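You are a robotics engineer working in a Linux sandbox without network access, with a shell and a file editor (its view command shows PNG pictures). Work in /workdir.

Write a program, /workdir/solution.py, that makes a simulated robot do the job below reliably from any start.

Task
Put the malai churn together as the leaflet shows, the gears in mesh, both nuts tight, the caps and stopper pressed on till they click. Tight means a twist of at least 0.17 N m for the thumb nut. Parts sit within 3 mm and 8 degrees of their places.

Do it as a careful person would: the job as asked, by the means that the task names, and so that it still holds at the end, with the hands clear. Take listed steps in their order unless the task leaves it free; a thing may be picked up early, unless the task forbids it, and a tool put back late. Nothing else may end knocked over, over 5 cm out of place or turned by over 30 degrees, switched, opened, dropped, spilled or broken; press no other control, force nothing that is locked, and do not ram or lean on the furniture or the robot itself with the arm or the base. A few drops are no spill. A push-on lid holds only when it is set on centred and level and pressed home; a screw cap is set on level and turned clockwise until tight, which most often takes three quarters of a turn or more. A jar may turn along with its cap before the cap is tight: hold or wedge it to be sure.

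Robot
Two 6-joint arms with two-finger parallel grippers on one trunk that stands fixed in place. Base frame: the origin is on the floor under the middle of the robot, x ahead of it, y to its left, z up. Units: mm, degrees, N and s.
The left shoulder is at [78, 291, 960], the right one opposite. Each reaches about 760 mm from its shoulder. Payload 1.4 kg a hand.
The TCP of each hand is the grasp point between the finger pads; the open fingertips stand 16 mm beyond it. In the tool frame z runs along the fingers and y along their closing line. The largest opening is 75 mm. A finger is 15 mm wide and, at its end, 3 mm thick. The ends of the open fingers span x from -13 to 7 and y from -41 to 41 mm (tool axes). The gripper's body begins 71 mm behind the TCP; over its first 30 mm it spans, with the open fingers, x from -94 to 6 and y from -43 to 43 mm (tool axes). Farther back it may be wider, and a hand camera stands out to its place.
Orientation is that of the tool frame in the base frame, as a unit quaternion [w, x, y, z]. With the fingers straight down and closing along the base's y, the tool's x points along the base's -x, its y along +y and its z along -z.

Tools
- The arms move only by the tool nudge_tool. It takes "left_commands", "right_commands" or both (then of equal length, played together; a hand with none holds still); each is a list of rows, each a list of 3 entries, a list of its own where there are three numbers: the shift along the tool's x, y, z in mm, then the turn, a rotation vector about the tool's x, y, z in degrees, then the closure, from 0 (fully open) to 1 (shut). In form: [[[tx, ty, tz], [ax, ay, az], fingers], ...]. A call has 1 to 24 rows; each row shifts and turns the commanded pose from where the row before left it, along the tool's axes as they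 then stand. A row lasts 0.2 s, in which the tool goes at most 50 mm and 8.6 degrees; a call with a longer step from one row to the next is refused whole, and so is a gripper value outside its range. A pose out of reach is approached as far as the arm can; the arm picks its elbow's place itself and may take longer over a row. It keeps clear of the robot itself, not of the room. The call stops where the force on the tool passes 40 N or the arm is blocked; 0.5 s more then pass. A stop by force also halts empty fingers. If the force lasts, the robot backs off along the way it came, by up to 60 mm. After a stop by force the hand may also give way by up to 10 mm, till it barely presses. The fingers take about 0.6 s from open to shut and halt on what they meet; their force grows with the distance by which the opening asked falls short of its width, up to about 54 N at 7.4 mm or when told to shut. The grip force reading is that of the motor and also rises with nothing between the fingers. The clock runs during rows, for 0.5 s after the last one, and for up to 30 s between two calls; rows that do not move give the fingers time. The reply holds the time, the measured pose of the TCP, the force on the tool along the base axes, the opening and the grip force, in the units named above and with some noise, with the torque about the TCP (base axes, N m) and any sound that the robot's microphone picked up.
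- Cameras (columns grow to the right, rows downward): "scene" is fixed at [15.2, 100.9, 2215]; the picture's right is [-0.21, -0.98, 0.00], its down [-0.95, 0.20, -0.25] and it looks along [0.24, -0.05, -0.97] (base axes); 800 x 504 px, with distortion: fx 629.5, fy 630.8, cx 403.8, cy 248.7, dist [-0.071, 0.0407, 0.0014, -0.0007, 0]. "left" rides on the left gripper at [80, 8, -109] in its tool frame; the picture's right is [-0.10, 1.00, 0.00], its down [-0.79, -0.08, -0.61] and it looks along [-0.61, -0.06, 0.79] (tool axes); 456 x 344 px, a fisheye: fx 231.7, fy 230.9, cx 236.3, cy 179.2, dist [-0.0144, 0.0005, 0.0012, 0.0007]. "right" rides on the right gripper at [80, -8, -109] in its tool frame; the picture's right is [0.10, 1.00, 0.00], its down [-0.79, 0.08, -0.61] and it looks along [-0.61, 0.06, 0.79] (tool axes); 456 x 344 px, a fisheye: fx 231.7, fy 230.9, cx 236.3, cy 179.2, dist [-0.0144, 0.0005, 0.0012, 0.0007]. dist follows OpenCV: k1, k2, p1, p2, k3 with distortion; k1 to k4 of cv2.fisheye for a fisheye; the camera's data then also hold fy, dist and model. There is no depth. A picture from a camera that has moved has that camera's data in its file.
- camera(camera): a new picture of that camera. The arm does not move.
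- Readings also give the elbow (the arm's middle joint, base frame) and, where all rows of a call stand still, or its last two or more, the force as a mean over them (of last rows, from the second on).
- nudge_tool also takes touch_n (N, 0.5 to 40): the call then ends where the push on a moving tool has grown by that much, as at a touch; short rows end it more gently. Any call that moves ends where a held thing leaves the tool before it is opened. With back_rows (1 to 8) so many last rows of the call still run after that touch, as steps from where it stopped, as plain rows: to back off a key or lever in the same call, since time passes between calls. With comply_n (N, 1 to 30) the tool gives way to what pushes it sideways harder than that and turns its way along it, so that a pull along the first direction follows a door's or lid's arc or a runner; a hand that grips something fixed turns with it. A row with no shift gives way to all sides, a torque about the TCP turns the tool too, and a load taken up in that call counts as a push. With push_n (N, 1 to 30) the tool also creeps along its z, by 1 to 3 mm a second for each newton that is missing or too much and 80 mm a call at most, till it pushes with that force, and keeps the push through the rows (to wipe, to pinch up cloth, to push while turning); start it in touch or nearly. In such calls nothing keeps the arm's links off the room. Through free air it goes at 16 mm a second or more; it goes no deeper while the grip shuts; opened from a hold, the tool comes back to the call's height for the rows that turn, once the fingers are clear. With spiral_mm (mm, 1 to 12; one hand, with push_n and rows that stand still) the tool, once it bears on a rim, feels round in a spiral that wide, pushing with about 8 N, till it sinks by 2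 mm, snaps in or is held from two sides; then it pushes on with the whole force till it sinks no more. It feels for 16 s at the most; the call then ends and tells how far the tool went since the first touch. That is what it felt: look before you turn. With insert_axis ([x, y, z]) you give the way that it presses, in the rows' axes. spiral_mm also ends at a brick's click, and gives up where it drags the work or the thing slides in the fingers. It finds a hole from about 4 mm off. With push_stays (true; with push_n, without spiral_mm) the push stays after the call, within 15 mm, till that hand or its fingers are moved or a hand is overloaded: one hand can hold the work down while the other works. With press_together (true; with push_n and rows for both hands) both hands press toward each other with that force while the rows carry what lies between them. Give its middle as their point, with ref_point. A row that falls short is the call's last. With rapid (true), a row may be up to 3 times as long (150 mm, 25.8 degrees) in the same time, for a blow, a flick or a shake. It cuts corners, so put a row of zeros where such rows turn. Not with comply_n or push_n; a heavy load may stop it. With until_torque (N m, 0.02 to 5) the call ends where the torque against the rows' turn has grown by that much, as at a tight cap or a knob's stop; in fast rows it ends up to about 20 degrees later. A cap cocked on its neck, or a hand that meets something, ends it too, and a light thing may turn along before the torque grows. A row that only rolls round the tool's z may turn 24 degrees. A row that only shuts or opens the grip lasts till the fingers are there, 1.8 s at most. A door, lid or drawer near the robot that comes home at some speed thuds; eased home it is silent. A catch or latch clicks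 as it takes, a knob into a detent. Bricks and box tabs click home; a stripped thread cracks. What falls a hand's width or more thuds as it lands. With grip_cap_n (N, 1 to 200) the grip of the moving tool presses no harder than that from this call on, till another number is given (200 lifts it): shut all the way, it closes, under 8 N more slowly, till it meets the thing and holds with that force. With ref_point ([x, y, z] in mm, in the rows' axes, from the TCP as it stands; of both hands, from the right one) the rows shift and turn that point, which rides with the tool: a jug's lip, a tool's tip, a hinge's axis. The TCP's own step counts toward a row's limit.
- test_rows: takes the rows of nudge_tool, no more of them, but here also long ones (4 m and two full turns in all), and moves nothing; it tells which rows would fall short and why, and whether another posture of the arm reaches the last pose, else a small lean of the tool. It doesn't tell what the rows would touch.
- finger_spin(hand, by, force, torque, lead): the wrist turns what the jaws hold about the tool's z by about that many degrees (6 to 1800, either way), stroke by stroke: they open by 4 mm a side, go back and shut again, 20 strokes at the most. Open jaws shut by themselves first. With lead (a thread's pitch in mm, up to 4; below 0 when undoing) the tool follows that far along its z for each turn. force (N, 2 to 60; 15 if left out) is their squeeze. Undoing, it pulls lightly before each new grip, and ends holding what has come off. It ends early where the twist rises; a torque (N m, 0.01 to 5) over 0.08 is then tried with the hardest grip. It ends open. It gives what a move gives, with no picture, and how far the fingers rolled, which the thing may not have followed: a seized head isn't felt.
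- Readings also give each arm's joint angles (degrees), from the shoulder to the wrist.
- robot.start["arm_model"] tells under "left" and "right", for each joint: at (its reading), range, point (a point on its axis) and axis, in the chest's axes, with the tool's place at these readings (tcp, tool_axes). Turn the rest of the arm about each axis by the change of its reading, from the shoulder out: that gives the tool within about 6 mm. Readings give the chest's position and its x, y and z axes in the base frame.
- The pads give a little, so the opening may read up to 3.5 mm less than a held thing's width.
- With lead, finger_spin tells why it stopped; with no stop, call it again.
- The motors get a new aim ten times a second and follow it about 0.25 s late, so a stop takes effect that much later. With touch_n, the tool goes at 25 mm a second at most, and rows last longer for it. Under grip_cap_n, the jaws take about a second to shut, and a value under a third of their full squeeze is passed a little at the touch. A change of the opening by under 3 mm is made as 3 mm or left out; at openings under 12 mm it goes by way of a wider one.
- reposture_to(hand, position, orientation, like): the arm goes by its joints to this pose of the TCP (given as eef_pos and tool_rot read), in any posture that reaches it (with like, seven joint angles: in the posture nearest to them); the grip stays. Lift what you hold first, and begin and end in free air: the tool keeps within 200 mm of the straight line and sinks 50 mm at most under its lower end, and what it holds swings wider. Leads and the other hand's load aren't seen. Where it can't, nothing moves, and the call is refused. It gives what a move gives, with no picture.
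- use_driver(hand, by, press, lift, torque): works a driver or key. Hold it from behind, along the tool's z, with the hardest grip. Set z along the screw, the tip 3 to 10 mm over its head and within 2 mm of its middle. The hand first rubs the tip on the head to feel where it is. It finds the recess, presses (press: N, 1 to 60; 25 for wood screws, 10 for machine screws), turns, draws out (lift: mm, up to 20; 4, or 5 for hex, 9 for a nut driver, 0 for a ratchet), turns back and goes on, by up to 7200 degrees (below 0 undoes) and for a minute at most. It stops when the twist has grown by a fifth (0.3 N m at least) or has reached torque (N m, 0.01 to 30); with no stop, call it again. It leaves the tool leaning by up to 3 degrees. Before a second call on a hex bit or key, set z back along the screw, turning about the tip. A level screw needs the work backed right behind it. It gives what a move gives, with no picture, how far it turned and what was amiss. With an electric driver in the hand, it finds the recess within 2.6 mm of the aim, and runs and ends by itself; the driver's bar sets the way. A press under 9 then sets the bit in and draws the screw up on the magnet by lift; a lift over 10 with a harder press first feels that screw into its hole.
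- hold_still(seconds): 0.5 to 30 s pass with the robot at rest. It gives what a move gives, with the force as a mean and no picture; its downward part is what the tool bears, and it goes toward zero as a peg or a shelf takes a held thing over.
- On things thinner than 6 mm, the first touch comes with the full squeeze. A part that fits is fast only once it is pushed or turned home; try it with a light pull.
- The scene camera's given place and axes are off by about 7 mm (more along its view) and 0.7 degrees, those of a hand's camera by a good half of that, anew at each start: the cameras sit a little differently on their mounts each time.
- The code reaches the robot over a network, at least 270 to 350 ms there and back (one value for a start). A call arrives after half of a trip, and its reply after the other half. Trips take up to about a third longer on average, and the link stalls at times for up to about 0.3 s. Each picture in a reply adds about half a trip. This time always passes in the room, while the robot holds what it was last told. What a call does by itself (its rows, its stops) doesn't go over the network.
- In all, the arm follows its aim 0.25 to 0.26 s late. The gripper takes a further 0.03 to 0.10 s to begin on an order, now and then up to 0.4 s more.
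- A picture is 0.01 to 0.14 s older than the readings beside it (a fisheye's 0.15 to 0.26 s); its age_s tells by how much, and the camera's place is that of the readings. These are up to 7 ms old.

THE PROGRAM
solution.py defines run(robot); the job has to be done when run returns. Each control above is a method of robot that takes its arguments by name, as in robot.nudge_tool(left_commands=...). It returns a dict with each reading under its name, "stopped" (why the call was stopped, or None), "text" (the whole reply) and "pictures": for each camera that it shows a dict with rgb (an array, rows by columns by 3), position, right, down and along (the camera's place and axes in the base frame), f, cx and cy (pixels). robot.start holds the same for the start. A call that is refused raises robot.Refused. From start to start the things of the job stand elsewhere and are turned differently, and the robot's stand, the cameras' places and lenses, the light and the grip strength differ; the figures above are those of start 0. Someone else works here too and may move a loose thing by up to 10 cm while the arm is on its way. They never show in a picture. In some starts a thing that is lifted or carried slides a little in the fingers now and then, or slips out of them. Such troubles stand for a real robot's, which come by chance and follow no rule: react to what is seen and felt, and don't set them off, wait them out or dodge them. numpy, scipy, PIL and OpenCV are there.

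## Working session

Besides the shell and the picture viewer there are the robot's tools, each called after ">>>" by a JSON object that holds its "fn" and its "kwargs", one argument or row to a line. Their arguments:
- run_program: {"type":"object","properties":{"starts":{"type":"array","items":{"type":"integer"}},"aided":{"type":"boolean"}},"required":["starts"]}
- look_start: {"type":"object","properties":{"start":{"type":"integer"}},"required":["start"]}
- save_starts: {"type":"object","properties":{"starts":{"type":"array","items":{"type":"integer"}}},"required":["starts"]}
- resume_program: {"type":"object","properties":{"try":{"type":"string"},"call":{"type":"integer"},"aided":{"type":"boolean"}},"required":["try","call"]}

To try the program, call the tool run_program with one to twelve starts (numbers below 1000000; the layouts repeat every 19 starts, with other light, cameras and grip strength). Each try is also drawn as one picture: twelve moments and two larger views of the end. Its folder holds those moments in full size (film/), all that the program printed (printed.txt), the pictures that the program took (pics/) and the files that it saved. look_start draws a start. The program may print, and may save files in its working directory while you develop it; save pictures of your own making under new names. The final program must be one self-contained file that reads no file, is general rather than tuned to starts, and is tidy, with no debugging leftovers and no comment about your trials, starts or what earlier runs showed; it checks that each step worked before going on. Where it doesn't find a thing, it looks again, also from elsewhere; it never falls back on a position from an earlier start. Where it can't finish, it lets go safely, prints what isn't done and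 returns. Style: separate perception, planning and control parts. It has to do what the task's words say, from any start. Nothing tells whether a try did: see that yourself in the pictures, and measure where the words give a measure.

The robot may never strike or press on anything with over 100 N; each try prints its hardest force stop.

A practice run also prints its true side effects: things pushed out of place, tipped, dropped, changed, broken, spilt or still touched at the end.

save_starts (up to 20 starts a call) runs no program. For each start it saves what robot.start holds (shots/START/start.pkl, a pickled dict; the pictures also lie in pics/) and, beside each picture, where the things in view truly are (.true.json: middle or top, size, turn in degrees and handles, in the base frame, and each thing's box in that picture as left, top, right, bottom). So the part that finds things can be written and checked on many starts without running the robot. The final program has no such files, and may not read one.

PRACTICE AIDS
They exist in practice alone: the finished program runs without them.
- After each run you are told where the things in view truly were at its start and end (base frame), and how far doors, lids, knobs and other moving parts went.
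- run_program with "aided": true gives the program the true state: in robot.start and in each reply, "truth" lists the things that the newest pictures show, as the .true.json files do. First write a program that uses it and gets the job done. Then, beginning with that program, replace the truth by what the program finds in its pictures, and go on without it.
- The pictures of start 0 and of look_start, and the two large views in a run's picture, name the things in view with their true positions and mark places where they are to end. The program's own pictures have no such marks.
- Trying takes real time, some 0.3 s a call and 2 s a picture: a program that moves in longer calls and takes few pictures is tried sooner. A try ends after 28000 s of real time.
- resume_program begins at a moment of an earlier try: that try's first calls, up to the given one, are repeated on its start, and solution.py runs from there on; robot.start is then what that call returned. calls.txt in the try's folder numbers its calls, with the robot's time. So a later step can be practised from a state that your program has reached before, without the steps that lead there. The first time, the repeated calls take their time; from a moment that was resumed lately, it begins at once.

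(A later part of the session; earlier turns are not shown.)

```bash
cd /workdir && cat src/a_geometry.py src/b_things.py src/c_robot.py
```

```text
"""Puts the malai churn together with two arms, guided by the hand cameras.

Parts of this file: geometry, models (the things and the robot), perception, planning, control, the job.
Units: mm, degrees, N. Poses are 4 x 4 matrices in the base frame unless said otherwise.
"""
import itertools
import math

import cv2
import numpy as np
from scipy.spatial.distance import cdist
from scipy.spatial.transform import Rotation

# ======================================================================================================
# Geometry
# ======================================================================================================

EX, EY, EZ = np.eye(3)
DOWN = np.diag([-1.0, 1.0, -1.0])


def unit(v):
    v = np.asarray(v, float)
    return v / np.maximum(np.linalg.norm(v, axis=-1, keepdims=True), 1e-12)


def wrap(angle, period=360.0):
    return (angle + period / 2) % period - period / 2


def heading(v):
    return math.degrees(math.atan2(v[1], v[0]))


def angle_between(a, b):
    return math.degrees(math.acos(np.clip(unit(a) @ unit(b), -1, 1)))


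def rot(v):
    return cv2.Rodrigues(np.radians(np.asarray(v, float)))[0]


def rotvec(R):
    return np.degrees(cv2.Rodrigues(np.ascontiguousarray(R))[0].ravel())


def swing(a, b):
    """The smallest rotation that takes direction a to direction b."""
    axis = np.cross(a, b)
    if np.linalg.norm(axis) < 1e-9:
        axis = np.cross(a, [0.6, 0.8, 0.0])
    return rot(unit(axis) * angle_between(a, b))


def pose(p=(0, 0, 0), R=None):
    T = np.eye(4)
    T[:3, 3] = p
    if R is not None:
        T[:3, :3] = R
    return T


def upright(p, yaw=0.0):
    return pose(p, rot(EZ * yaw))


def inv(T):
    return pose(-T[:3, :3].T @ T[:3, 3], T[:3, :3].T)


def apply(T, P):
    return np.asarray(P, float) @ T[:3, :3].T + T[:3, 3]


def shifted(T, d):
    return pose(T[:3, 3] + d, T[:3, :3])


def nudged(T, x):
    """T shifted by x[:3] and turned about its own origin by x[3:], both along the outer axes."""
    return pose(T[:3, 3] + x[:3], rot(x[3:]) @ T[:3, :3])


def difference(T, origin):
    """The x for which nudged(origin, x) is T."""
    return np.concatenate([T[:3, 3] - origin[:3, 3], rotvec(T[:3, :3] @ origin[:3, :3].T)])


def tilt(T):
    return angle_between(T[:3, 2], EZ)


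def circle(r, x=0.0, y=0.0, n=36):
    a = np.arange(n) * 2 * np.pi / n
    return np.c_[x + r * np.cos(a), y + r * np.sin(a)]


def hexagon(flats):
    return circle(flats / math.sqrt(3), n=6)


def rectangle(x0, x1, y0, y1):
    return np.array([[x1, y1], [x0, y1], [x0, y0], [x1, y0]], float)


def toothed(teeth, profile):
    """An outline that repeats profile, a list of (share of the pitch, radius)."""
    share, r = np.array(profile).T
    a = (np.arange(teeth)[:, None] + share) * 2 * np.pi / teeth
    return np.c_[(r * np.cos(a)).ravel(), (r * np.sin(a)).ravel()]


def eared(r, reach, half, rounded=False, n=30):
    """The outline of a disc with two opposite tabs along x."""
    a = np.linspace(1, -1, n + 1) * (math.asin(half / r) - np.pi / 2) + np.pi / 2
    end = np.linspace(-np.pi / 2, np.pi / 2, 13)
    tab = np.c_[reach - half + half * np.cos(end), half * np.sin(end)] if rounded else [[reach, -half], [reach, half]]
    side = np.vstack([tab, np.c_[r * np.cos(a), r * np.sin(a)]])
    return np.vstack([side, -side])


def prism(z0, z1, outline, *holes, top=None):
    """A slice of a solid; with top, its outline changes to that one on the way up."""
    return z0, z1, [(outline, outline if top is None else top)] + [(h[::-1], h[::-1]) for h in holes]


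class Solid:
    """A union of prisms, kept as points along its edges and as a stack of distance maps."""

    def __init__(self, *prisms, spacing=1.2, cell=0.25):
        self.prisms, self.cell = prisms, cell
        self.sample_edges(spacing)
        self.low, self.high = self.points.min(0) - 1, self.points.max(0) + 1
        self.middle = (self.low + self.high) / 2
        self.radius = np.linalg.norm(self.points - self.middle, axis=1).max()
        self.rasterise()
        self.find_exposed_edges()

    def sample_edges(self, spacing):
        rows = []
        for z0, z1, loops in self.prisms:
            for low, high in loops:
                A, B = np.c_[low, np.full(len(low), z0)], np.c_[high, np.full(len(low), z1)]
                side = unit(np.cross(np.roll(A, -1, 0) - A, B - A))
                flat = np.tile(EZ, (len(A), 1))
                for a, b, other in ((A, np.roll(A, -1, 0), -flat), (B, np.roll(B, -1, 0), flat),
                                    (A, B, np.roll(side, 1, 0))):
                    length = np.linalg.norm(b - a, axis=1)
                    count = np.maximum(1, np.round(length / spacing + 0.013)).astype(int)
                    i = np.repeat(np.arange(len(a)), count)
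                    t = (np.arange(len(i)) - (np.cumsum(count) - count)[i] + 0.5) / count[i]
                    rows.append(np.c_[a[i] + (b - a)[i] * t[:, None], unit(b - a)[i], side[i], other[i],
                                      (length / count)[i]])
        rows = np.vstack(rows)
        self.points, self.tangents, self.n1, self.n2 = (rows[:, i:i + 3].copy() for i in (0, 3, 6, 9))
        self.lengths = rows[:, 12]

    def rasterise(self):
        self.levels = np.unique([z for p in self.prisms for z in p[:2]])
        self.corner = self.low[:2] - 2 * self.cell
        size = np.ceil((self.high - self.low)[:2] / self.cell).astype(int) + 5
        self.volume = np.zeros((len(self.levels) + 1, size[1], size[0]), bool)
        for z0, z1, loops in self.prisms:
            outlines = [np.round(((a + b) / 2 - self.corner) / self.cell * 16).astype(np.int32) for a, b in loops]
            mask = cv2.fillPoly(np.zeros(size[::-1], np.uint8), outlines, 1, shift=4)
            self.volume[np.searchsorted(self.levels, z0) + 1:np.searchsorted(self.levels, z1) + 1] |= mask > 0
        reach = lambda mask: cv2.distanceTransform(mask.astype(np.uint8), cv2.DIST_L2, 5)
        self.maps = np.array([reach(~mask) - reach(mask) for mask in self.volume[1:-1]]) * self.cell

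    def find_exposed_edges(self):
        self.sharp = (self.n1 * self.n2).sum(1) < 0.8
        probe = lambda a, b: self.contains(self.points + 2 * self.cell * (a * self.n1 + b * self.n2))
        corner, beside, below = probe(1, 1), probe(1, -1), probe(-1, 1)
        level = np.abs(self.tangents[:, 2]) < 1e-6
        standing = self.sharp & corner & ~beside & level
        self.exposed = standing | ~(corner | self.sharp & (beside | below))
        self.n2[standing] *= -1
        self.outward = unit(self.n1 + self.n2)
        self.concave = standing | self.sharp & ~level & (np.cross(self.n2, self.n1)[:, 2] < 0)

    def cells(self, P):
        at = (P[..., :2] - self.corner) / self.cell
        held = np.clip(at, 0, np.array(self.volume.shape[:0:-1]) - 1)
        return np.rint(held[..., 1]).astype(int), np.rint(held[..., 0]).astype(int), (at - held) * self.cell

    def contains(self, P):
        row, column, _ = self.cells(P)
        return self.volume[np.searchsorted(self.levels, P[..., 2]), row, column]

    def distance(self, P):
        """Signed distance of each point from the solid."""
        row, column, beyond = self.cells(P)
        flat, beyond = self.maps[:, row, column], np.linalg.norm(beyond, axis=1)
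        flat = np.where(beyond > 0, np.hypot(flat, beyond), flat)
        height = np.maximum(self.levels[:-1, None] - P[:, 2], P[:, 2] - self.levels[1:, None])
        return (np.hypot(np.maximum(flat, 0), np.maximum(height, 0)) + np.minimum(np.maximum(flat, height), 0)).min(0)

    def hides(self, P, eye):
        """Which of the points have some of the solid between them and the eye."""
        d = eye - P
        d = np.where(np.abs(d) < 1e-9, 1e-9, d)
        a, b = (self.low - P) / d, (self.high - P) / d
        near, far = np.minimum(a, b).max(1).clip(0, 1), np.maximum(a, b).min(1).clip(0, 1)
        hit = far > near
        if hit.any():
            steps = int(((far - near) * np.linalg.norm(d, axis=1))[hit].max() / 1.5) + 3
            t = near[hit, None] + (far - near)[hit, None] * np.linspace(0, 1, steps)
            hit[hit] = self.contains(P[hit, None] + t[..., None] * d[hit, None]).any(1)
        return hit

    def visible(self, eye):
        """Indices of the edge points seen from the eye, and which of them lie on an occluding edge."""
        d = eye - self.points
        f1, f2 = (d * self.n1).sum(1) > 0, (d * self.n2).sum(1) > 0
        i = np.flatnonzero(((f1 != f2) & ~self.concave | self.sharp & f1 & f2) & self.exposed)
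        i = i[~self.hides(self.points[i] + 2 * self.cell * self.outward[i], eye)]
        return i, f1[i] != f2[i]


class Body:
    """A solid at a pose."""

    def __init__(self, name, solid, T):
        self.name, self.solid, self.T = name, solid, T

    @property
    def middle(self):
        return apply(self.T, self.solid.middle)

    def at(self, T):
        return Body(self.name, self.solid, T)

    def distance(self, P):
        return self.solid.distance(apply(inv(self.T), P))


# ======================================================================================================
# Models: the things
# ======================================================================================================

TABLE = 740.0
BOARD_TOP = 750.0
SLAB = Solid(prism(845, 897, rectangle(-80, 164, -428, 428)), spacing=20, cell=2)
BOARD = Solid(prism(0, 10, rectangle(-140, 140, -125, 125)), spacing=4, cell=1)
LEAFLET = Solid(*[prism(z, z + 45, rectangle(0.3 * z - 5, 200, -220, 220)) for z in range(0, 270, 45)], spacing=30, cell=3)


# ======================================================================================================
# Models: the robot
# ======================================================================================================

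HANDS = ("left", "right")
REAL_JOINTS = [0, 1, 3, 4, 5, 6]
SQUARE = np.array([0.0, 0.0, 90.0, 90.0, 90.0, 0.0])  # the posture in which all axes lie along the base's
OPEN = 75.0
TIP = 16.0

# A finger, level by level from its tip: z, far x, near x, inner y and outer y (y from the pad).
FINGER = np.array([
    [16, -5.5, 5.6, 0.0, 2.9], [12, -9.4, 6.0, 0.0, 3.5], [6, -14.3, 5.9, 0.0, 4.6], [-2, -21.5, 5.8, 0.2, 6.1],
    [-12, -30.6, 6.0, 0.8, 7.7], [-22, -39.0, 6.0, 1.3, 11.8], [-32, -48.4, 6.0, 2.0, 16.0],
    [-42, -58.4, 6.0, 2.8, 20.3], [-50, -74.0, 6.0, 3.0, 23.2], [-56, -92.0, 6.0, 3.0, 24.5],
    [-80, -92.0, 6.0, 3.0, 28.0]])


def finger_balls():
    balls, z = [], TIP - 1.3
    while z > -66:
        far, near, inner, outer = (np.interp(-z, -FINGER[:, 0], FINGER[:, k]) for k in range(1, 5))
        r = (outer - inner) / 2
        count = math.ceil((near - far - 2 * r) / (1.3 * r)) + 1
        balls += [[x, inner + r, z, 1.15 * r] for x in np.linspace(far + r, near - r, count)]
        z -= 1.3 * r
    return np.array(balls)


FINGER_BALLS = finger_balls()
PALM_BALLS = np.array([[x, y, -88, 20] for x in (-80, -56, -32, -8) for y in (-30, -10, 10, 30)]
                      + [[-44, 0, z, 36] for z in (-110, -140, -170)]
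                      + [[x, 0, -118, 18] for x in (0, 20, 40, 60)] + [[80, 0, -116, 28]], float)


def hand_balls(width):
    """Balls (x, y, z, radius) that cover the hand, in the tool frame."""
    finger = FINGER_BALLS + [0, width / 2, 0, 0]
    return np.vstack([finger, finger * [1, -1, 1, 1], PALM_BALLS])


def carried(T, balls):
    return np.c_[apply(T, balls[:, :3]), balls[:, 3]]


class Kinematics:
    """One arm. Its errors are six joint offsets, the give of four joints under gravity, and the pose of its foot."""

    USUAL_ERRORS = np.array([0, 0, 0, 0, 0, 0, 0.06, 0.03, 0.24, 0.2, 0, 0, 0, 0, -1.0, 0])
    ERROR_SPREAD = np.array([1, 1, 1, 2, 2, 2, 0.03, 0.03, 0.1, 0.1, 4, 3, 3, 0.3, 0.4, 0.3])
    MASSES = np.array([1.0, 1.0, 0.4, 0.4, 0.7])

    def __init__(self, model, chest):
        self.limits = np.array(model["range"])[REAL_JOINTS]
        self.zero = np.array(model["at"])[REAL_JOINTS]
        self.axes = unit(np.array(model["axis"])[REAL_JOINTS])
        self.points = np.array(model["point"])[REAL_JOINTS] + chest
        self.tool = pose(model["tcp"] + chest, Rotation.from_matrix(np.array(model["tool_axes"]).T).as_matrix())
        self.tool, axes, self.points = self.chain(SQUARE)
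        self.axes, self.zero = np.round(axes), SQUARE
        self.foot = self.points[0]
        self.wrist = np.array([self.points[5, 0], self.foot[1], self.points[4, 2]])
        self.errors = self.USUAL_ERRORS.copy()

    def chain(self, q):
        """The tool's pose as the robot reads it, and each joint's axis and a point on it."""
        R, p = np.eye(3), np.zeros(3)
        axes, points = np.empty((6, 3)), np.empty((6, 3))
        for j, angle in enumerate(q - self.zero):
            axes[j], points[j] = R @ self.axes[j], R @ self.points[j] + p
            R = R @ rot(self.axes[j] * angle)
            p = points[j] - R @ self.points[j]
        return pose(p, R) @ self.tool, axes, points

    def nominal(self, q):
        return self.chain(q)[0]

    def jacobian(self, q, point=(0, 0, 0)):
        """Shift of a point of the tool, and turn of the tool, for a degree of each joint."""
        T, axes, points = self.chain(q)
        return np.vstack([np.radians(np.cross(axes, apply(T, point) - points)).T, axes.T])

    def gravity(self, q):
        """The torque of the arm's own weight about each joint, in N m."""
        T, axes, p = self.chain(q)
        centres = np.array([(p[1] + p[2]) / 2, (p[2] + p[3]) / 2, p[3], p[4], apply(T, [-44, 0, -100])])
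        beyond = np.triu(np.ones((6, 5)), -1) * self.MASSES
        arm = beyond @ centres - beyond.sum(1)[:, None] * p
        return (arm[:, 0] * axes[:, 1] - arm[:, 1] * axes[:, 0]) * 9.81e-3

    def deviation(self, load, errors):
        return errors[:6] + np.concatenate([[0], errors[6:10], [0]]) * load

    def footing(self, errors):
        return nudged(pose(self.foot), errors[10:]) @ pose(-self.foot)

    def fk(self, q, errors=None, load=None):
        """Where the tool truly is at these joint readings."""
        errors = self.errors if errors is None else errors
        load = self.gravity(q) if load is None else load
        return self.footing(errors) @ self.nominal(q + self.deviation(load, errors))

    def ik(self, T, margin=5.0):
        """The joint readings that truly bring the tool to T, or None."""
        M = inv(self.footing(self.errors)) @ T @ inv(self.tool)
        w = apply(M, self.wrist) - self.foot
        azimuth = math.atan2(w[1], w[0])
        R = rot(-EZ * math.degrees(azimuth)) @ M[:3, :3]
        pitch, side, roll = math.atan2(R[0, 2], R[2, 2]), -math.asin(R[1, 2]), math.atan2(R[1, 0], R[1, 1])
        flat = lambda v: complex(v[0], -v[2])
        upper, fore = flat(self.points[2] - self.points[1]), flat(self.points[3] - self.points[2])
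        span = (complex(math.hypot(w[0], w[1]), -w[2]) - flat(self.points[1] - self.foot)
                - flat(self.wrist - self.points[3]) * np.exp(1j * pitch))
        stretch = (abs(span) ** 2 - abs(upper) ** 2 - abs(fore) ** 2) / (2 * abs(upper) * abs(fore))
        if abs(stretch) > math.cos(math.radians(15 + 3 * margin)):
            return None
        elbow = math.acos(stretch) - np.angle(fore / upper)
        shoulder = np.angle(span / (upper + fore * np.exp(1j * elbow)))
        turns = np.degrees([azimuth, shoulder, elbow, pitch - shoulder - elbow, side, roll])
        q = SQUARE + self.axes.sum(1) * wrap(turns)
        q = q - self.deviation(self.gravity(q), self.errors)
        return q if np.all((q > self.limits[:, 0] + margin) & (q < self.limits[:, 1] - margin)) else None

    def link_balls(self, q):
        """Balls (x, y, z, radius) that cover the arm from the elbow to the wrist."""
        _, axes, p = self.chain(q + self.errors[:6])
        wrist = p[4] + axes[4] * ((p[5] - p[4]) @ axes[4])
        balls = [[*(p[2] + (p[3] - p[2]) * t), 55] for t in (0, 0.25, 0.5, 0.75, 1)]
        balls += [[*wrist, 42], [*(p[4] + 30 * axes[4]), 46], [*((p[3] + p[4]) / 2), 48]]
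        return carried(self.footing(self.errors), np.array(balls))
```

```bash
cd /workdir && cat src/d_perception.py src/f_planning.py
```

```text
# ======================================================================================================
# Perception: pictures, and fitting solids to their edges
# ======================================================================================================

LINEAR = np.round((np.arange(256) / 255) ** 2.2 * 65535).astype(np.uint16)
VIEW_SLOP = np.diag(np.array([0.4, 0.4, 0.4, 0.1, 0.1, 0.1]) ** 2)  # how far a camera may be from its modelled pose


def camera_pose(picture):
    axes = np.array([picture["right"], picture["down"], picture["along"]]).T
    return pose(picture["position"], Rotation.from_matrix(axes).as_matrix())


def sample(image, uv):
    flat = uv.reshape(len(uv), -1, 2).astype(np.float32)
    values = cv2.remap(image, flat, None, cv2.INTER_LINEAR, borderMode=cv2.BORDER_REPLICATE)
    return values.reshape(uv.shape[:-1] + image.shape[2:]).astype(np.float32)


def fill_hull(mask, uv, value):
    cv2.fillConvexPoly(mask, cv2.convexHull(np.round(uv * 16).astype(np.int32)), value, shift=4)


class View:
    """A picture of a hand camera, with the state of its arm at the time."""

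    def __init__(self, picture, arm, strangers):
        self.rgb = picture["rgb"]
        self.light = cv2.GaussianBlur(LINEAR[self.rgb], (0, 0), 0.6)
        self.focal, self.centre = np.array([picture["f"], picture["fy"]]), np.array([picture["cx"], picture["cy"]])
        self.lens = np.concatenate([np.asarray(picture["dist"], float)[::-1], [1.0]])
        self.arm, self.q, self.width, self.strangers = arm, arm.q.copy(), arm.width, strangers
        self.load = arm.kin.gravity(self.q)
        self.locate()
        self.mask_robot()

    def locate(self):
        self.tool = self.arm.kin.fk(self.q, load=self.load)
        self.T = self.tool @ self.arm.mount

    def mask_robot(self):
        """Leaves valid what is neither the lens's rim, nor the own hand, nor the other arm."""
        valid = np.zeros(self.rgb.shape[:2], np.uint8)
        cv2.circle(valid, tuple(np.rint(self.centre).astype(int).tolist()), 230, 1, -1)
        seen = lambda P: self.pixels(apply(inv(self.arm.mount), P))
        for side in (1, -1):
            rings = [seen([[x, side * (self.width / 2 + y), z] for x in (far, near) for y in (inner, outer)])
                     for z, far, near, inner, outer in FINGER]
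            for a, b in zip(rings, rings[1:]):
                fill_hull(valid, np.vstack([a, b]), 0)
        fill_hull(valid, seen([[x, y, z] for x in (-90, 8) for y in np.linspace(-75, 75, 7) for z in (-64, -130)]), 0)
        X = apply(inv(self.T), self.strangers[:, :3])
        for x, r in zip(X, self.strangers[:, 3] * self.focal[0] / np.linalg.norm(X, axis=1)):
            if x[2] > 0:
                cv2.circle(valid, tuple(np.rint(self.pixels(x)).astype(int).tolist()), int(1.15 * r) + 3, 0, -1)
        self.valid = cv2.erode(valid, np.ones((3, 3), np.uint8), borderValue=0, borderType=cv2.BORDER_CONSTANT)

    def pixels(self, X):
        r = np.maximum(np.hypot(X[..., 0], X[..., 1]), 1e-9)
        t = np.arctan2(r, X[..., 2])
        return X[..., :2] * (t * np.polyval(self.lens, t * t) / r)[..., None] * self.focal + self.centre

    def project(self, P):
        return self.pixels(apply(inv(self.T), P))

    def rays(self, uv):
        e = (np.asarray(uv, float) - self.centre) / self.focal
        t = bent = np.maximum(np.linalg.norm(e, axis=-1, keepdims=True), 1e-9)
        for _ in range(3):
            t = bent / np.polyval(self.lens, t * t)
        return np.concatenate([e / bent * np.sin(t), np.cos(t)], -1) @ self.T[:3, :3].T

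    def on_level(self, uv, z):
        d = self.rays(uv)
        return self.T[:3, 3] + d * (z - self.T[2, 3]) / np.minimum(d[..., 2:], -1e-3)

    def shows(self, uv):
        ij = np.rint(uv).astype(int)
        return self.valid[ij[..., 1].clip(0, len(self.valid) - 1), ij[..., 0].clip(0, self.valid.shape[1] - 1)] > 0


class Edges:
    """Points on a model's edges, as a camera at pose T sees them."""

    def __init__(self, view, T, points, tangents, outward, lengths):
        self.view, self.points = view, points
        X = apply(inv(T), points)
        self.uv = view.pixels(X)
        flow = (view.pixels(X[:, None] + 0.01 * T[:3, :3]) - self.uv[:, None]) / 0.01
        along = np.einsum("nij,ni->nj", flow, tangents)
        normals = unit(along)[:, ::-1] * [1, -1]
        gain = np.einsum("nij,nj->ni", flow, normals)
        sign = np.where((gain * outward).sum(1) < 0, -1.0, 1.0)[:, None]
        self.normals, self.gain = normals * sign, gain * sign
        self.shares = np.minimum(np.linalg.norm(along, axis=1) * lengths / 2.5, 1.0)

    def seek(self, reach, tint=None, masked=True):
        """Finds the picture's edge beside each point. A tint (0 to 1) tells which pixels look like the model."""
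        steps = np.arange(-reach - 1, reach + 1.01, 0.5)
        grid = self.uv[:, None] + steps[:, None] * self.normals[:, None]
        beside = self.normals[:, None, ::-1] * [1, -1]
        profile = sum(sample(self.view.light if tint is None else tint, grid + k * beside) for k in (-1, 0, 1)) / 3
        if tint is None:
            level = profile.mean((1, 2))[:, None] / 65535 + 0.01
            slope = np.linalg.norm(profile[:, 2:] - profile[:, :-2], axis=2) / 565 / level ** 0.55
        else:
            slope = np.maximum(profile[:, :-2] - profile[:, 2:], 0) * 150
        peak = (slope[:, 1:-1] >= slope[:, :-2]) & (slope[:, 1:-1] > slope[:, 2:])
        if masked:
            peak &= self.view.shows(grid[:, 2:-2])
        steps, height = steps[2:-2], slope[:, 1:-1]
        k = np.argmax(peak * height / (height + 15) * np.exp(-0.5 * (steps / (0.6 * reach)) ** 2), axis=1)
        i = np.arange(len(k))
        a, b, c = slope[i, k], slope[i, k + 1], slope[i, k + 2]
        self.strengths = peak[i, k] * b * b / (b * b + 10 ** 2)
        self.offsets = peak[i, k] * (steps[k] + 0.25 * (a - c) / np.minimum(a - 2 * b + c, -1e-6))
        scale = reach / 4
        self.weights = self.shares * self.strengths / (1 + (self.offsets / scale) ** 2) / max(scale, 0.5) ** 2
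        return self

    def equations(self, origin):
        """Normal equations for shifting the model and turning it about the origin."""
        A = np.c_[self.gain, np.radians(np.cross(self.points - origin, self.gain))]
        return (A.T * self.weights) @ A, (A.T * self.weights) @ self.offsets

    def support(self):
        """How much of the edges' length the picture bears out, and their whole length."""
        return np.array([self.shares @ (self.strengths * np.exp(-0.5 * (self.offsets / 0.7) ** 2)), self.shares.sum()])


def edges_of(body, view, others=(), outline_only=False):
    """The edges of a body that a view shows, or None."""
    solid, eye, R = body.solid, view.T[:3, 3], body.T[:3, :3]
    i, occluding = solid.visible(apply(inv(body.T), eye))
    i = i[occluding] if outline_only else i
    i = i[view.shows(view.project(apply(body.T, solid.points[i])))]
    for other in others:
        into = inv(other.T)
        P = apply(into @ body.T, solid.points[i] + 0.5 * solid.outward[i])
        i = i[~other.solid.hides(P, apply(into, eye))]
    if len(i) < 4:
        return None
    return Edges(view, view.T, apply(body.T, solid.points[i]), solid.tangents[i] @ R.T, solid.outward[i] @ R.T,
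                 solid.lengths[i])


def loosened(H, b, slop):
    """Normal equations of a view, given that its camera's pose has the covariance slop."""
    M = np.linalg.inv(np.eye(6) + H @ slop)
    return M @ H, M @ b


def information(spread, R=None):
    """The weight of a guess of a pose that is off by spread (shifts, then turns) along the axes of R."""
    axes = np.kron(np.eye(2), np.eye(3) if R is None else R)
    return axes @ np.diag(1 / np.square(np.asarray(spread, float))) @ axes.T


def fit(body, views, weight, others=(), reaches=(4, 3, 2, 2), guess=None, tint=None):
    """Moves a body onto its edges in the views, held to the guess by weight. Returns the share borne out."""
    guess = body.T if guess is None else guess
    for reach in reaches:
        H, b, support = weight.copy(), -weight @ difference(body.T, guess), np.array([0.0, 3.0])
        coarse = tint is not None and reach > 3
        for view in views:
            edges = edges_of(body, view, others, coarse)
            if edges is not None:
                edges.seek(reach, tint(view) if coarse else None)
                Hv, bv = loosened(*edges.equations(body.T[:3, 3]), VIEW_SLOP)
                H, b, support = H + Hv, b + bv, support + edges.support()
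        body.T = nudged(body.T, np.linalg.solve(H, b))
    return support[0] / support[1]


# ======================================================================================================
# Perception: where the cameras sit and where the arms truly are
# ======================================================================================================

def finger_outline(width):
    """The fingers' outline as the hand's own camera sees it: points, tangents, outward directions, lengths."""
    z, far, near, inner, outer = FINGER[:8].T
    corners = np.vstack([np.c_[far, inner, z][6::-1], [[near[0], inner[0], z[0]]], np.c_[near, outer, z]])
    sides = np.diff(corners, axis=0)
    count = np.ceil(np.linalg.norm(sides, axis=1) / 1.2).astype(int)
    points = np.vstack([c + s * (np.arange(n)[:, None] + 0.5) / n for c, s, n in zip(corners, sides, count)])
    points = points + [0, width / 2, 0]
    tangents = np.repeat(unit(sides), count, axis=0)
    outward = np.cross(tangents, points - [80, 0, -109])
    both = lambda v: np.vstack([v, v * [1, -1, 1]])
    return both(points), both(tangents), both(outward), np.full(2 * len(points), 1.2)


def find_mount(views, given):
    """The camera's pose on its hand, from pictures of the fingers at several openings, and the share borne out."""
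    weight, mount = information([3.3, 2.3, 4.3, 0.25, 0.2, 0.15]), given
    darks = [np.clip((0.09 - v.light.max(2) / np.float32(65535)) / 0.06, 0, 1) for v in views]
    for reach in (28, 22, 16, 12, 8, 5, 3, 3, 2, 2, 2):
        H, b, support = weight.copy(), -weight @ difference(mount, given), np.zeros(2)
        for view, dark in zip(views, darks):
            edges = Edges(view, mount, *finger_outline(view.width)).seek(reach, dark if reach > 3 else None, False)
            Hv, bv = edges.equations(mount[:3, 3])
            H, b, support = H + Hv, b - bv, support + edges.support()
        mount = nudged(mount, np.linalg.solve(H, b))
    return mount, support[0] / support[1]


def camera_slopes(view, origin):
    """How a body at the origin seems to move in a view for a unit of each of the arm's errors."""
    kin, seen = view.arm.kin, inv(view.tool) @ pose(origin)
    moved = [kin.fk(view.q, kin.errors + 0.05 * e, view.load) @ seen for e in np.eye(len(kin.errors))]
    return -np.array([difference(T, pose(origin)) for T in moved]).T / 0.05


def calibrate(arms, views, landmarks, others, reaches):
    """Adjusts the arms' errors and the landmarks' places on the table till all views agree."""
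    n, level = len(Kinematics.USUAL_ERRORS), [0, 1, 5]
    first = {arm: k * n for k, arm in enumerate(arms)}
    base = n * len(arms)
    weight = 1 / np.concatenate([np.tile(Kinematics.ERROR_SPREAD, len(arms)), np.full(3 * len(landmarks), 50.0)]) ** 2
    slopes = {view: camera_slopes(view, view.tool[:3, 3]) for view in views}
    woods = {view: woodness(view) for view in views} if reaches[0] > 3 else {}
    for reach in reaches:
        H, b, support = np.diag(weight), np.zeros(len(weight)), np.array([0.0, 1.0])
        b[:base] = -weight[:base] * np.concatenate([arm.kin.errors - Kinematics.USUAL_ERRORS for arm in arms])
        for view, (k, mark) in itertools.product(views, enumerate(landmarks)):
            edges = edges_of(mark, view, [o for o in others if o is not mark], reach > 3)
            if edges is None:
                continue
            origin = view.tool[:3, 3]
            edges.seek(reach, woods[view] if reach > 3 else None)
            Hv, bv = loosened(*edges.equations(origin), VIEW_SLOP * max(1.0, reach / 3) ** 2)
            J = np.zeros((6, len(weight)))
            J[:, first[view.arm]:first[view.arm] + n] = slopes[view]
            J[level, base + 3 * k + np.arange(3)] = 1
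            J[:3, base + 3 * k + 2] = np.radians(np.cross(EZ, origin - mark.T[:3, 3]))
            H, b, support = H + J.T @ Hv @ J, b + J.T @ bv, support + edges.support()
        x = np.linalg.solve(H, b)
        for arm in arms:
            arm.kin.errors = arm.kin.errors + x[first[arm]:first[arm] + n]
        for mark, (dx, dy, turn) in zip(landmarks, x[base:].reshape(-1, 3)):
            mark.T = nudged(mark.T, np.array([dx, dy, 0, 0, 0, turn]))
        for view in views:
            view.locate()
    return support[0] / support[1]


def woodness(view):
    r, g, b = cv2.split(cv2.GaussianBlur(view.rgb.astype(np.float32), (0, 0), 1.0))
    return np.clip(((r - b) / (r + g + b + 30) - 0.05) / 0.1, 0, 1)


# ======================================================================================================
# Planning: free ways and places to look from
# ======================================================================================================

ROOMY = 30.0  # clearances are not told apart beyond this


class World:
    """Everything that is known to stand in the robot's way."""

    def __init__(self):
        self.bodies = [Body("slab", SLAB, pose())]

    def clearance(self, balls, ignore=()):
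        gap = min(ROOMY, (balls[:, 2] - balls[:, 3]).min() - TABLE)
        for body in self.bodies:
            if body not in ignore:
                near = np.linalg.norm(balls[:, :3] - body.middle, axis=1) - balls[:, 3] < body.solid.radius + gap
                if near.any():
                    gap = min(gap, (body.distance(balls[near, :3]) - balls[near, 3]).min())
        return gap


class Planner:
    """Plans for one arm, with the other arm standing where it is. A load is (body, its pose in the tool frame)."""

    def __init__(self, world, arm, width=None, load=None, ignore=()):
        self.world, self.arm, self.kin = world, arm, arm.kin
        self.hand = hand_balls(arm.width if width is None else width)
        self.hand[self.hand[:, 2] < -30, 3] += 3.0
        self.ignore = list(ignore)
        self.cargo = np.zeros((0, 4))
        if load is not None:
            body, grip = load
            points = apply(grip, body.solid.points[::len(body.solid.points) // 120 + 1])
            self.cargo = np.c_[points, np.zeros(len(points))]
            self.ignore.append(body)
        strangers = arm.rig.other(arm).balls()
        self.strangers = strangers[(strangers[:, 3] > 6) | (np.arange(len(strangers)) % 4 == 0)]

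    def clearance(self, q, laden=True):
        T = self.kin.fk(q)
        balls = np.vstack([carried(T, self.hand), self.kin.link_balls(q)] + [carried(T, self.cargo)] * laden)
        apart = cdist(balls[:, :3], self.strangers[:, :3]) - balls[:, 3:] - self.strangers[:, 3]
        return min(self.world.clearance(balls, self.ignore), apart.min() - 8.0)

    def straight(self, A, B, step=15.0):
        """Postures along a straight line of the tool, or None."""
        x = difference(B, A)
        count = math.ceil(max(np.linalg.norm(x[:3]) / step, np.linalg.norm(x[3:]) / 5, 1))
        leg = [self.kin.ik(nudged(A, x * k / count), 0.0) for k in range(1, count + 1)]
        return None if any(q is None for q in leg) else leg

    def sweep(self, a, b):
        """Postures between two postures."""
        count = math.ceil(max(np.abs(b - a)[:3].max() / 2.5, np.abs(b - a).max() / 7, 1))
        return [a + (b - a) * k / count for k in range(1, count + 1)]

    def raised(self, q, height):
        """A leg from the posture up to a height; it draws the hand in where that is out of reach."""
        T = self.kin.fk(q)
        if height < T[2, 3] + 5:
            return []
        inward = unit((self.kin.foot - T[:3, 3]) * [1, 1, 0])
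        for pull in (0, 20, -20, 45, -45, 80, 130):
            leg = self.straight(T, shifted(T, inward * pull + EZ * (height - T[2, 3])))
            if leg:
                return leg
        return None

    def route(self, goal, margin=15.0):
        """Legs that bring the arm to the goal posture by the lowest free way, or None."""
        start = self.arm.q
        ends = [min(margin, self.clearance(q)) - 2.0 for q in (start, goal)]
        free = lambda leg, gap: all(self.clearance(q) >= gap for q in leg[::-1])
        low = min(self.kin.fk(q)[2, 3] for q in (start, goal))
        for height in low + np.array([0, 25, 50, 80, 110, 140, 180, 230, 290]):
            up, down = self.raised(start, height), self.raised(goal, height)
            if up is None or down is None:
                continue
            across = self.sweep((up or [start])[-1], (down or [goal])[-1])
            short = np.abs(across[-1] - start).max() < 8
            if free(across, min(ends) if short else margin - 2.0) and free(up, ends[0]) and free(down, ends[1]):
                return [leg for leg in (up, across, down[-2::-1] + [goal] if down else []) if leg]
        return None

    def viewpoint(self, target, bearing, slope=32.0, distances=(140, 165, 200, 250), gap=22.0):
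        """A posture from which the camera sees the target, looking along the bearing and slope degrees off plumb."""
        outward = heading(target - self.kin.foot)
        for distance, swerve in itertools.product(distances, (0, 20, -20)):
            ray = rot(EZ * (bearing + swerve)) @ rot(-EY * slope) @ -EZ
            for lean, turn in itertools.product((slope - 12, slope - 24, slope - 2), (0, 0.35, 0.7)):
                yaw = bearing + swerve + turn * wrap(outward - bearing - swerve)
                R = rot(EZ * yaw) @ rot(-EY * lean) @ DOWN
                q = self.kin.ik(pose(target - ray * distance - R @ self.arm.mount[:3, 3], R))
                if q is not None and self.clearance(q) >= gap:
                    return q
        return None
```

```bash
cd /workdir && cat src/g_control.py dev/m1.py dev/harness.py
```

```text
# ======================================================================================================
# Control
# ======================================================================================================

class Trouble(Exception):
    """A step did not go as planned; the job looks again and tries anew."""


class Friction:
    """Learns by how many degrees each joint's aim must lead it to make it move, up or down, under a given load."""

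    USUAL = np.array([[0.38, 0, 0, 0], [0.9, 0.08, -0.03, 0], [0.8, 0.04, -0.03, 0], [1.1, 0, -0.05, 0],
                      [1.08, 0, 0, 0], [0.75, 0, 0, 0]])

    def __init__(self):
        self.terms = self.USUAL.copy()
        self.doubt = np.tile(np.diag(np.array([0.15, 0.02, 0.02, 0.12]) ** 2), (6, 1, 1))

    @staticmethod
    def features(way, load):
        return np.c_[way, way * np.abs(load), load, np.ones(6)]

    def lead(self, way, load):
        """The way is 1 or -1 for a joint that is to move, and 0 for one that is to rest without strain."""
        return (self.terms * self.features(way, load)).sum(1)

    def learn(self, way, load, lead):
        misses = np.clip(lead - self.lead(way, load), -0.5, 0.5)
        for j, f in enumerate(self.features(way, load)):
            if way[j]:
                self.doubt[j, 3, 3] += 0.02 ** 2
                gain = self.doubt[j] @ f / (f @ self.doubt[j] @ f + 0.17 ** 2)
                self.terms[j] += gain * misses[j]
                self.doubt[j] -= np.outer(gain, f @ self.doubt[j])


def row_count(A, B, shift=45.0, turn=8.0):
    x = difference(B, A)
    return max(np.linalg.norm(x[:3]) / shift, np.linalg.norm(x[3:]) / turn)


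class Arm:
    """One arm: its joints as read (q), its joints as last told (aim), and ways to move it in spite of friction."""

    def __init__(self, rig, hand, start):
        self.rig, self.hand = rig, hand
        self.kin = Kinematics(start["arm_model"][hand], np.round(start["chest position"], -1))
        self.friction = Friction()
        self.read(start)
        self.aim, self.closure = self.reading.copy(), 0.0
        self.q = self.reading.copy()
        self.mount = inv(self.kin.nominal(self.reading)) @ camera_pose(start["pictures"][hand])

    # --- readings ---

    def read(self, reply):
        """Takes the joint angles, made finer by the tool's pose, which is given with more digits."""
        q = np.array(reply[self.hand + "_joint angles"])[REAL_JOINTS]
        T = pose(reply[self.hand + "_eef_pos"], Rotation.from_quat(np.roll(reply[self.hand + "_tool_rot"], -1)).as_matrix())
        weights = 1 / np.array([0.06, 0.06, 0.06, 0.05, 0.05, 0.05])
        A = np.vstack([self.kin.jacobian(q) * weights[:, None], np.eye(6) / 0.035])
        misfit = np.concatenate([difference(T, self.kin.nominal(q)) * weights, np.zeros(6)])
        self.reading = q + np.linalg.lstsq(A, misfit, rcond=None)[0]
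        self.width = reply[self.hand + "_width"]
        self.force = np.array(reply.get(self.hand + "_mean force", reply[self.hand + "_ft_force"]))

    def settle_reading(self):
        """The motors run ahead of the links by their backlash and wind-up."""
        strain = self.aim - self.reading
        self.q = self.reading - np.array([0, 0.06, 0.04, 0.12, 0.16, 0.1]) * strain
        self.q[0] -= 0.18 * math.tanh(strain[0] / 0.12)

    @property
    def T(self):
        return self.kin.fk(self.q)

    def balls(self):
        return np.vstack([carried(self.T, hand_balls(self.width)), self.kin.link_balls(self.q)])

    # --- moves ---

    def send(self, aims, **options):
        """Plays the aims, one a row."""
        rows, ends, last = [], [], self.aim
        for aim in aims:
            count = max(1, math.ceil(row_count(self.kin.nominal(last), self.kin.nominal(aim), 48.0, 8.3)))
            ends += [last + (aim - last) * k / count for k in range(1, count + 1)]
            last = aim
        poses = [self.kin.nominal(q) for q in [self.aim] + ends]
        for A, B in zip(poses, poses[1:]):
            step = inv(A) @ B
            rows.append([step[:3, 3].tolist(), rotvec(step[:3, :3]).tolist(), self.closure])
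        for k in range(0, len(rows), 24):
            self.aim = ends[k:k + 24][-1]
            reply = self.rig.call("nudge_tool", **{self.hand + "_commands": rows[k:k + 24]}, **options)
            if reply["stopped"]:
                self.regain()
                raise Trouble(f"the {self.hand} arm was stopped: {reply['stopped']}")
        return reply

    def regain(self):
        """After a call that ended early the aim is not known; this sets it anew."""
        self.aim = self.reading.copy()
        self.settle_reading()

    def follow(self, *legs, pace=1.0):
        """Moves along each leg (a list of postures), easing in and out; pace is a share of the top speed."""
        aims, way, last = [], np.zeros(6), self.q
        for leg in legs:
            leg = np.array([last, *leg])
            poses = [self.kin.nominal(q) for q in leg]
            marks = np.cumsum([0] + [row_count(A, B, 40 * pace, 7.2 * pace) + 1e-6 for A, B in zip(poses, poses[1:])])
            count = math.ceil(marks[-1] + min(4.0, 1.5 + 2 * math.sqrt(marks[-1])))
            speeds = np.minimum(np.minimum(np.arange(1, count + 1) / 2, (np.arange(count, 0, -1) / 4) ** 1.5), 1)
            stops = np.cumsum(speeds) / speeds.sum() * marks[-1]
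            if aims and len(aims) + count > 22:
                self.send(aims)
                aims = []
            for q in np.array([np.interp(stops, marks, column) for column in leg.T]).T:
                way = np.clip(way + 10 * (q - last), -1, 1)
                load = self.kin.gravity(q)
                aims.append(q + self.friction.lead(way, load) + np.array([0.18, 0.07, 0.04, 0.13, 0.17, 0.08]) * way)
                last = q
        self.send(aims + aims[-1:])
        moved = np.abs(leg[-1] - leg[len(leg) // 2 - 1]) > 1.5
        self.friction.learn(way * (np.abs(way) == 1) * moved, load, self.aim - self.reading)

    def open_to(self, width):
        self.closure = float(np.clip(1 - width / OPEN, 0, 1))
        self.send([self.aim])

    def look(self):
        picture = self.rig.call("camera", camera=self.hand)["pictures"][self.hand]
        return View(picture, self, self.rig.other(self).balls())


class Rig:
    """The robot: both arms, kept up to date from each reply."""

    def __init__(self, robot):
        self.robot = robot
        self.arms = [Arm(self, hand, robot.start) for hand in HANDS]

    def other(self, arm):
        return self.arms[1 - self.arms.index(arm)]

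    def call(self, name, **arguments):
        reply = getattr(self.robot, name)(**arguments)
        if name != "camera":
            for arm in self.arms:
                arm.read(reply)
                arm.settle_reading()
        return reply


SURVEY = [(300, 310, 985, 0, -12), (380, 420, 960, 35, 5), (300, 440, 965, 95, -12), (400, 300, 960, -25, 15), (330, 170, 975, -20, -15),
          (400, 130, 965, -85, 5), (270, 90, 975, -50, 10), (290, 250, 965, -100, -12)]
def station(arm, x, y, z, yaw, lean):
    s = 1 if arm.hand == 'left' else -1
    return arm.kin.ik(pose([x, s * y, z], rot(EZ * s * yaw) @ rot(-EY * lean) @ DOWN))
def run(robot):
    rig = Rig(robot); world = World()
    for arm in rig.arms: arm.follow([station(arm, 260, 440, 1000, 25, 0)])
    for arm in rig.arms:
        TAG[0] = 'mount'; vs = []
        arm.follow([station(arm, 330, 300, 960, 0, 10)])
        for w in (20, 48, 75): arm.open_to(w); vs.append(arm.look())
        arm.mount, sc = find_mount(vs, arm.mount); log('mount', sc)
        TAG[0] = 'survey'
        for st in SURVEY:
            q = station(arm, *st)
            if q is None: log('no', st); continue
            arm.follow([q]); arm.look(); log(st, arm.q - q)
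        arm.follow([station(arm, 260, 440, 1000, 25, 0)])
    tr = [t for t in robot.start['truth'] if 'board' not in t['name'] and 'leaf' not in t['name']]
    for t in tr:
        world.bodies.append(Body(t['name'], Solid(prism(0, t['foot_top_z'][1] - 740, circle(max(t['size'][:2]) / 2 if 'pot' not in t['name'] else 70)), spacing=10, cell=1), pose(t['centre'][:2] + [740])))
    lf = robot.truth.get('churn leaflet')
    if lf: world.bodies.append(Body('leaf', LEAFLET, upright(lf[0]['centre'][:2] + [740], lf[0]['yaw'] + 90) @ pose([-97, 0, 0])))
    log('leaflet', lf)
    pot = [t for t in tr if 'pot' in t['name']][0]
    for arm in rig.arms:
        s = 1 if arm.hand == 'left' else -1
        mine = [t for t in tr if s * (t['centre'][1] - pot['centre'][1]) >= 0]
        for db in (-65, 0, 65):
            todo = list(mine)
            while todo:
                t = min(todo, key=lambda t: np.linalg.norm(np.array(t['centre']) - arm.T[:3, 3])); todo.remove(t)
                c = np.array(t['centre']); pl = Planner(world, arm); big = max(t['size']) > 100
                q = pl.viewpoint(c, heading(c - arm.kin.foot) + db, gap=27, **(dict(distances=(190, 230, 270)) if big else {}))
                legs = q is not None and pl.route(q, 25)
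                if not legs: log('cannot', t['name'], db, q is None); continue
                TAG[0] = (t['name'], tr.index(t)); arm.follow(*legs); arm.look(); log(t['name'], arm.q - q)
        arm.follow(*Planner(world, arm).route(station(arm, 260, 440, 1000, 25, 0), 25))
# ---- dev harness ----
import pickle, time, traceback, os, sys
np.set_printoptions(precision=2, suppress=True, linewidth=170)
CALLS, LOOKS, NOTES, TAG = [], [], [], [None]
LOGF = open('log.txt', 'w')
def log(*a):
    print(f'[{len(CALLS)} {time.process_time():.0f}s]', *a, file=LOGF, flush=True)
class Logged:
    def __init__(s, robot): s.robot = robot; s.start = robot.start; s.Refused = robot.Refused; s.truth = {}; s.note(robot.start)
    def note(s, r):
        seen = {}
        for t in r.get('truth') or []: seen.setdefault(t['name'], []).append(t)
        s.truth.update(seen)
    def __getattr__(s, name):
        def f(**kw):
            r = getattr(s.robot, name)(**kw); s.note(r)
            k = {a: b for a, b in r.items() if a != 'pictures'}
            k['pictures'] = {c: {a: b for a, b in p.items() if a != 'rgb'} for c, p in (r.get('pictures') or {}).items()}
            CALLS.append((name, kw, k)); return r
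        return f
_look = Arm.look
def look(self):
    v = _look(self); v.call = len(CALLS)
    LOOKS.append(dict(call=len(CALLS), hand=self.hand, q=v.q, width=v.width, strangers=v.strangers, tag=TAG[0], errors=self.kin.errors.copy(), mount=self.mount.copy(), strain=self.aim - self.reading))
    return v
Arm.look = look
_learn = Friction.learn
def learn(self, way, load, lead):
    NOTES.append(('friction', id(self), way.copy(), load.copy(), lead.copy(), self.lead(way, load))); _learn(self, way, load, lead)
Friction.learn = learn
_run = run
def run(robot):
    lg = Logged(robot)
    try: _run(lg)
    except Exception: log(traceback.format_exc()); print(traceback.format_exc()[-400:])
    finally:
        st = {a: b for a, b in robot.start.items() if a != 'pictures'}
        st['pictures'] = {c: {a: b for a, b in p.items() if a != 'rgb'} for c, p in (robot.start.get('pictures') or {}).items()}
        pickle.dump(dict(start=st, calls=CALLS, looks=LOOKS, notes=NOTES), open('log.pkl', 'wb'))
```

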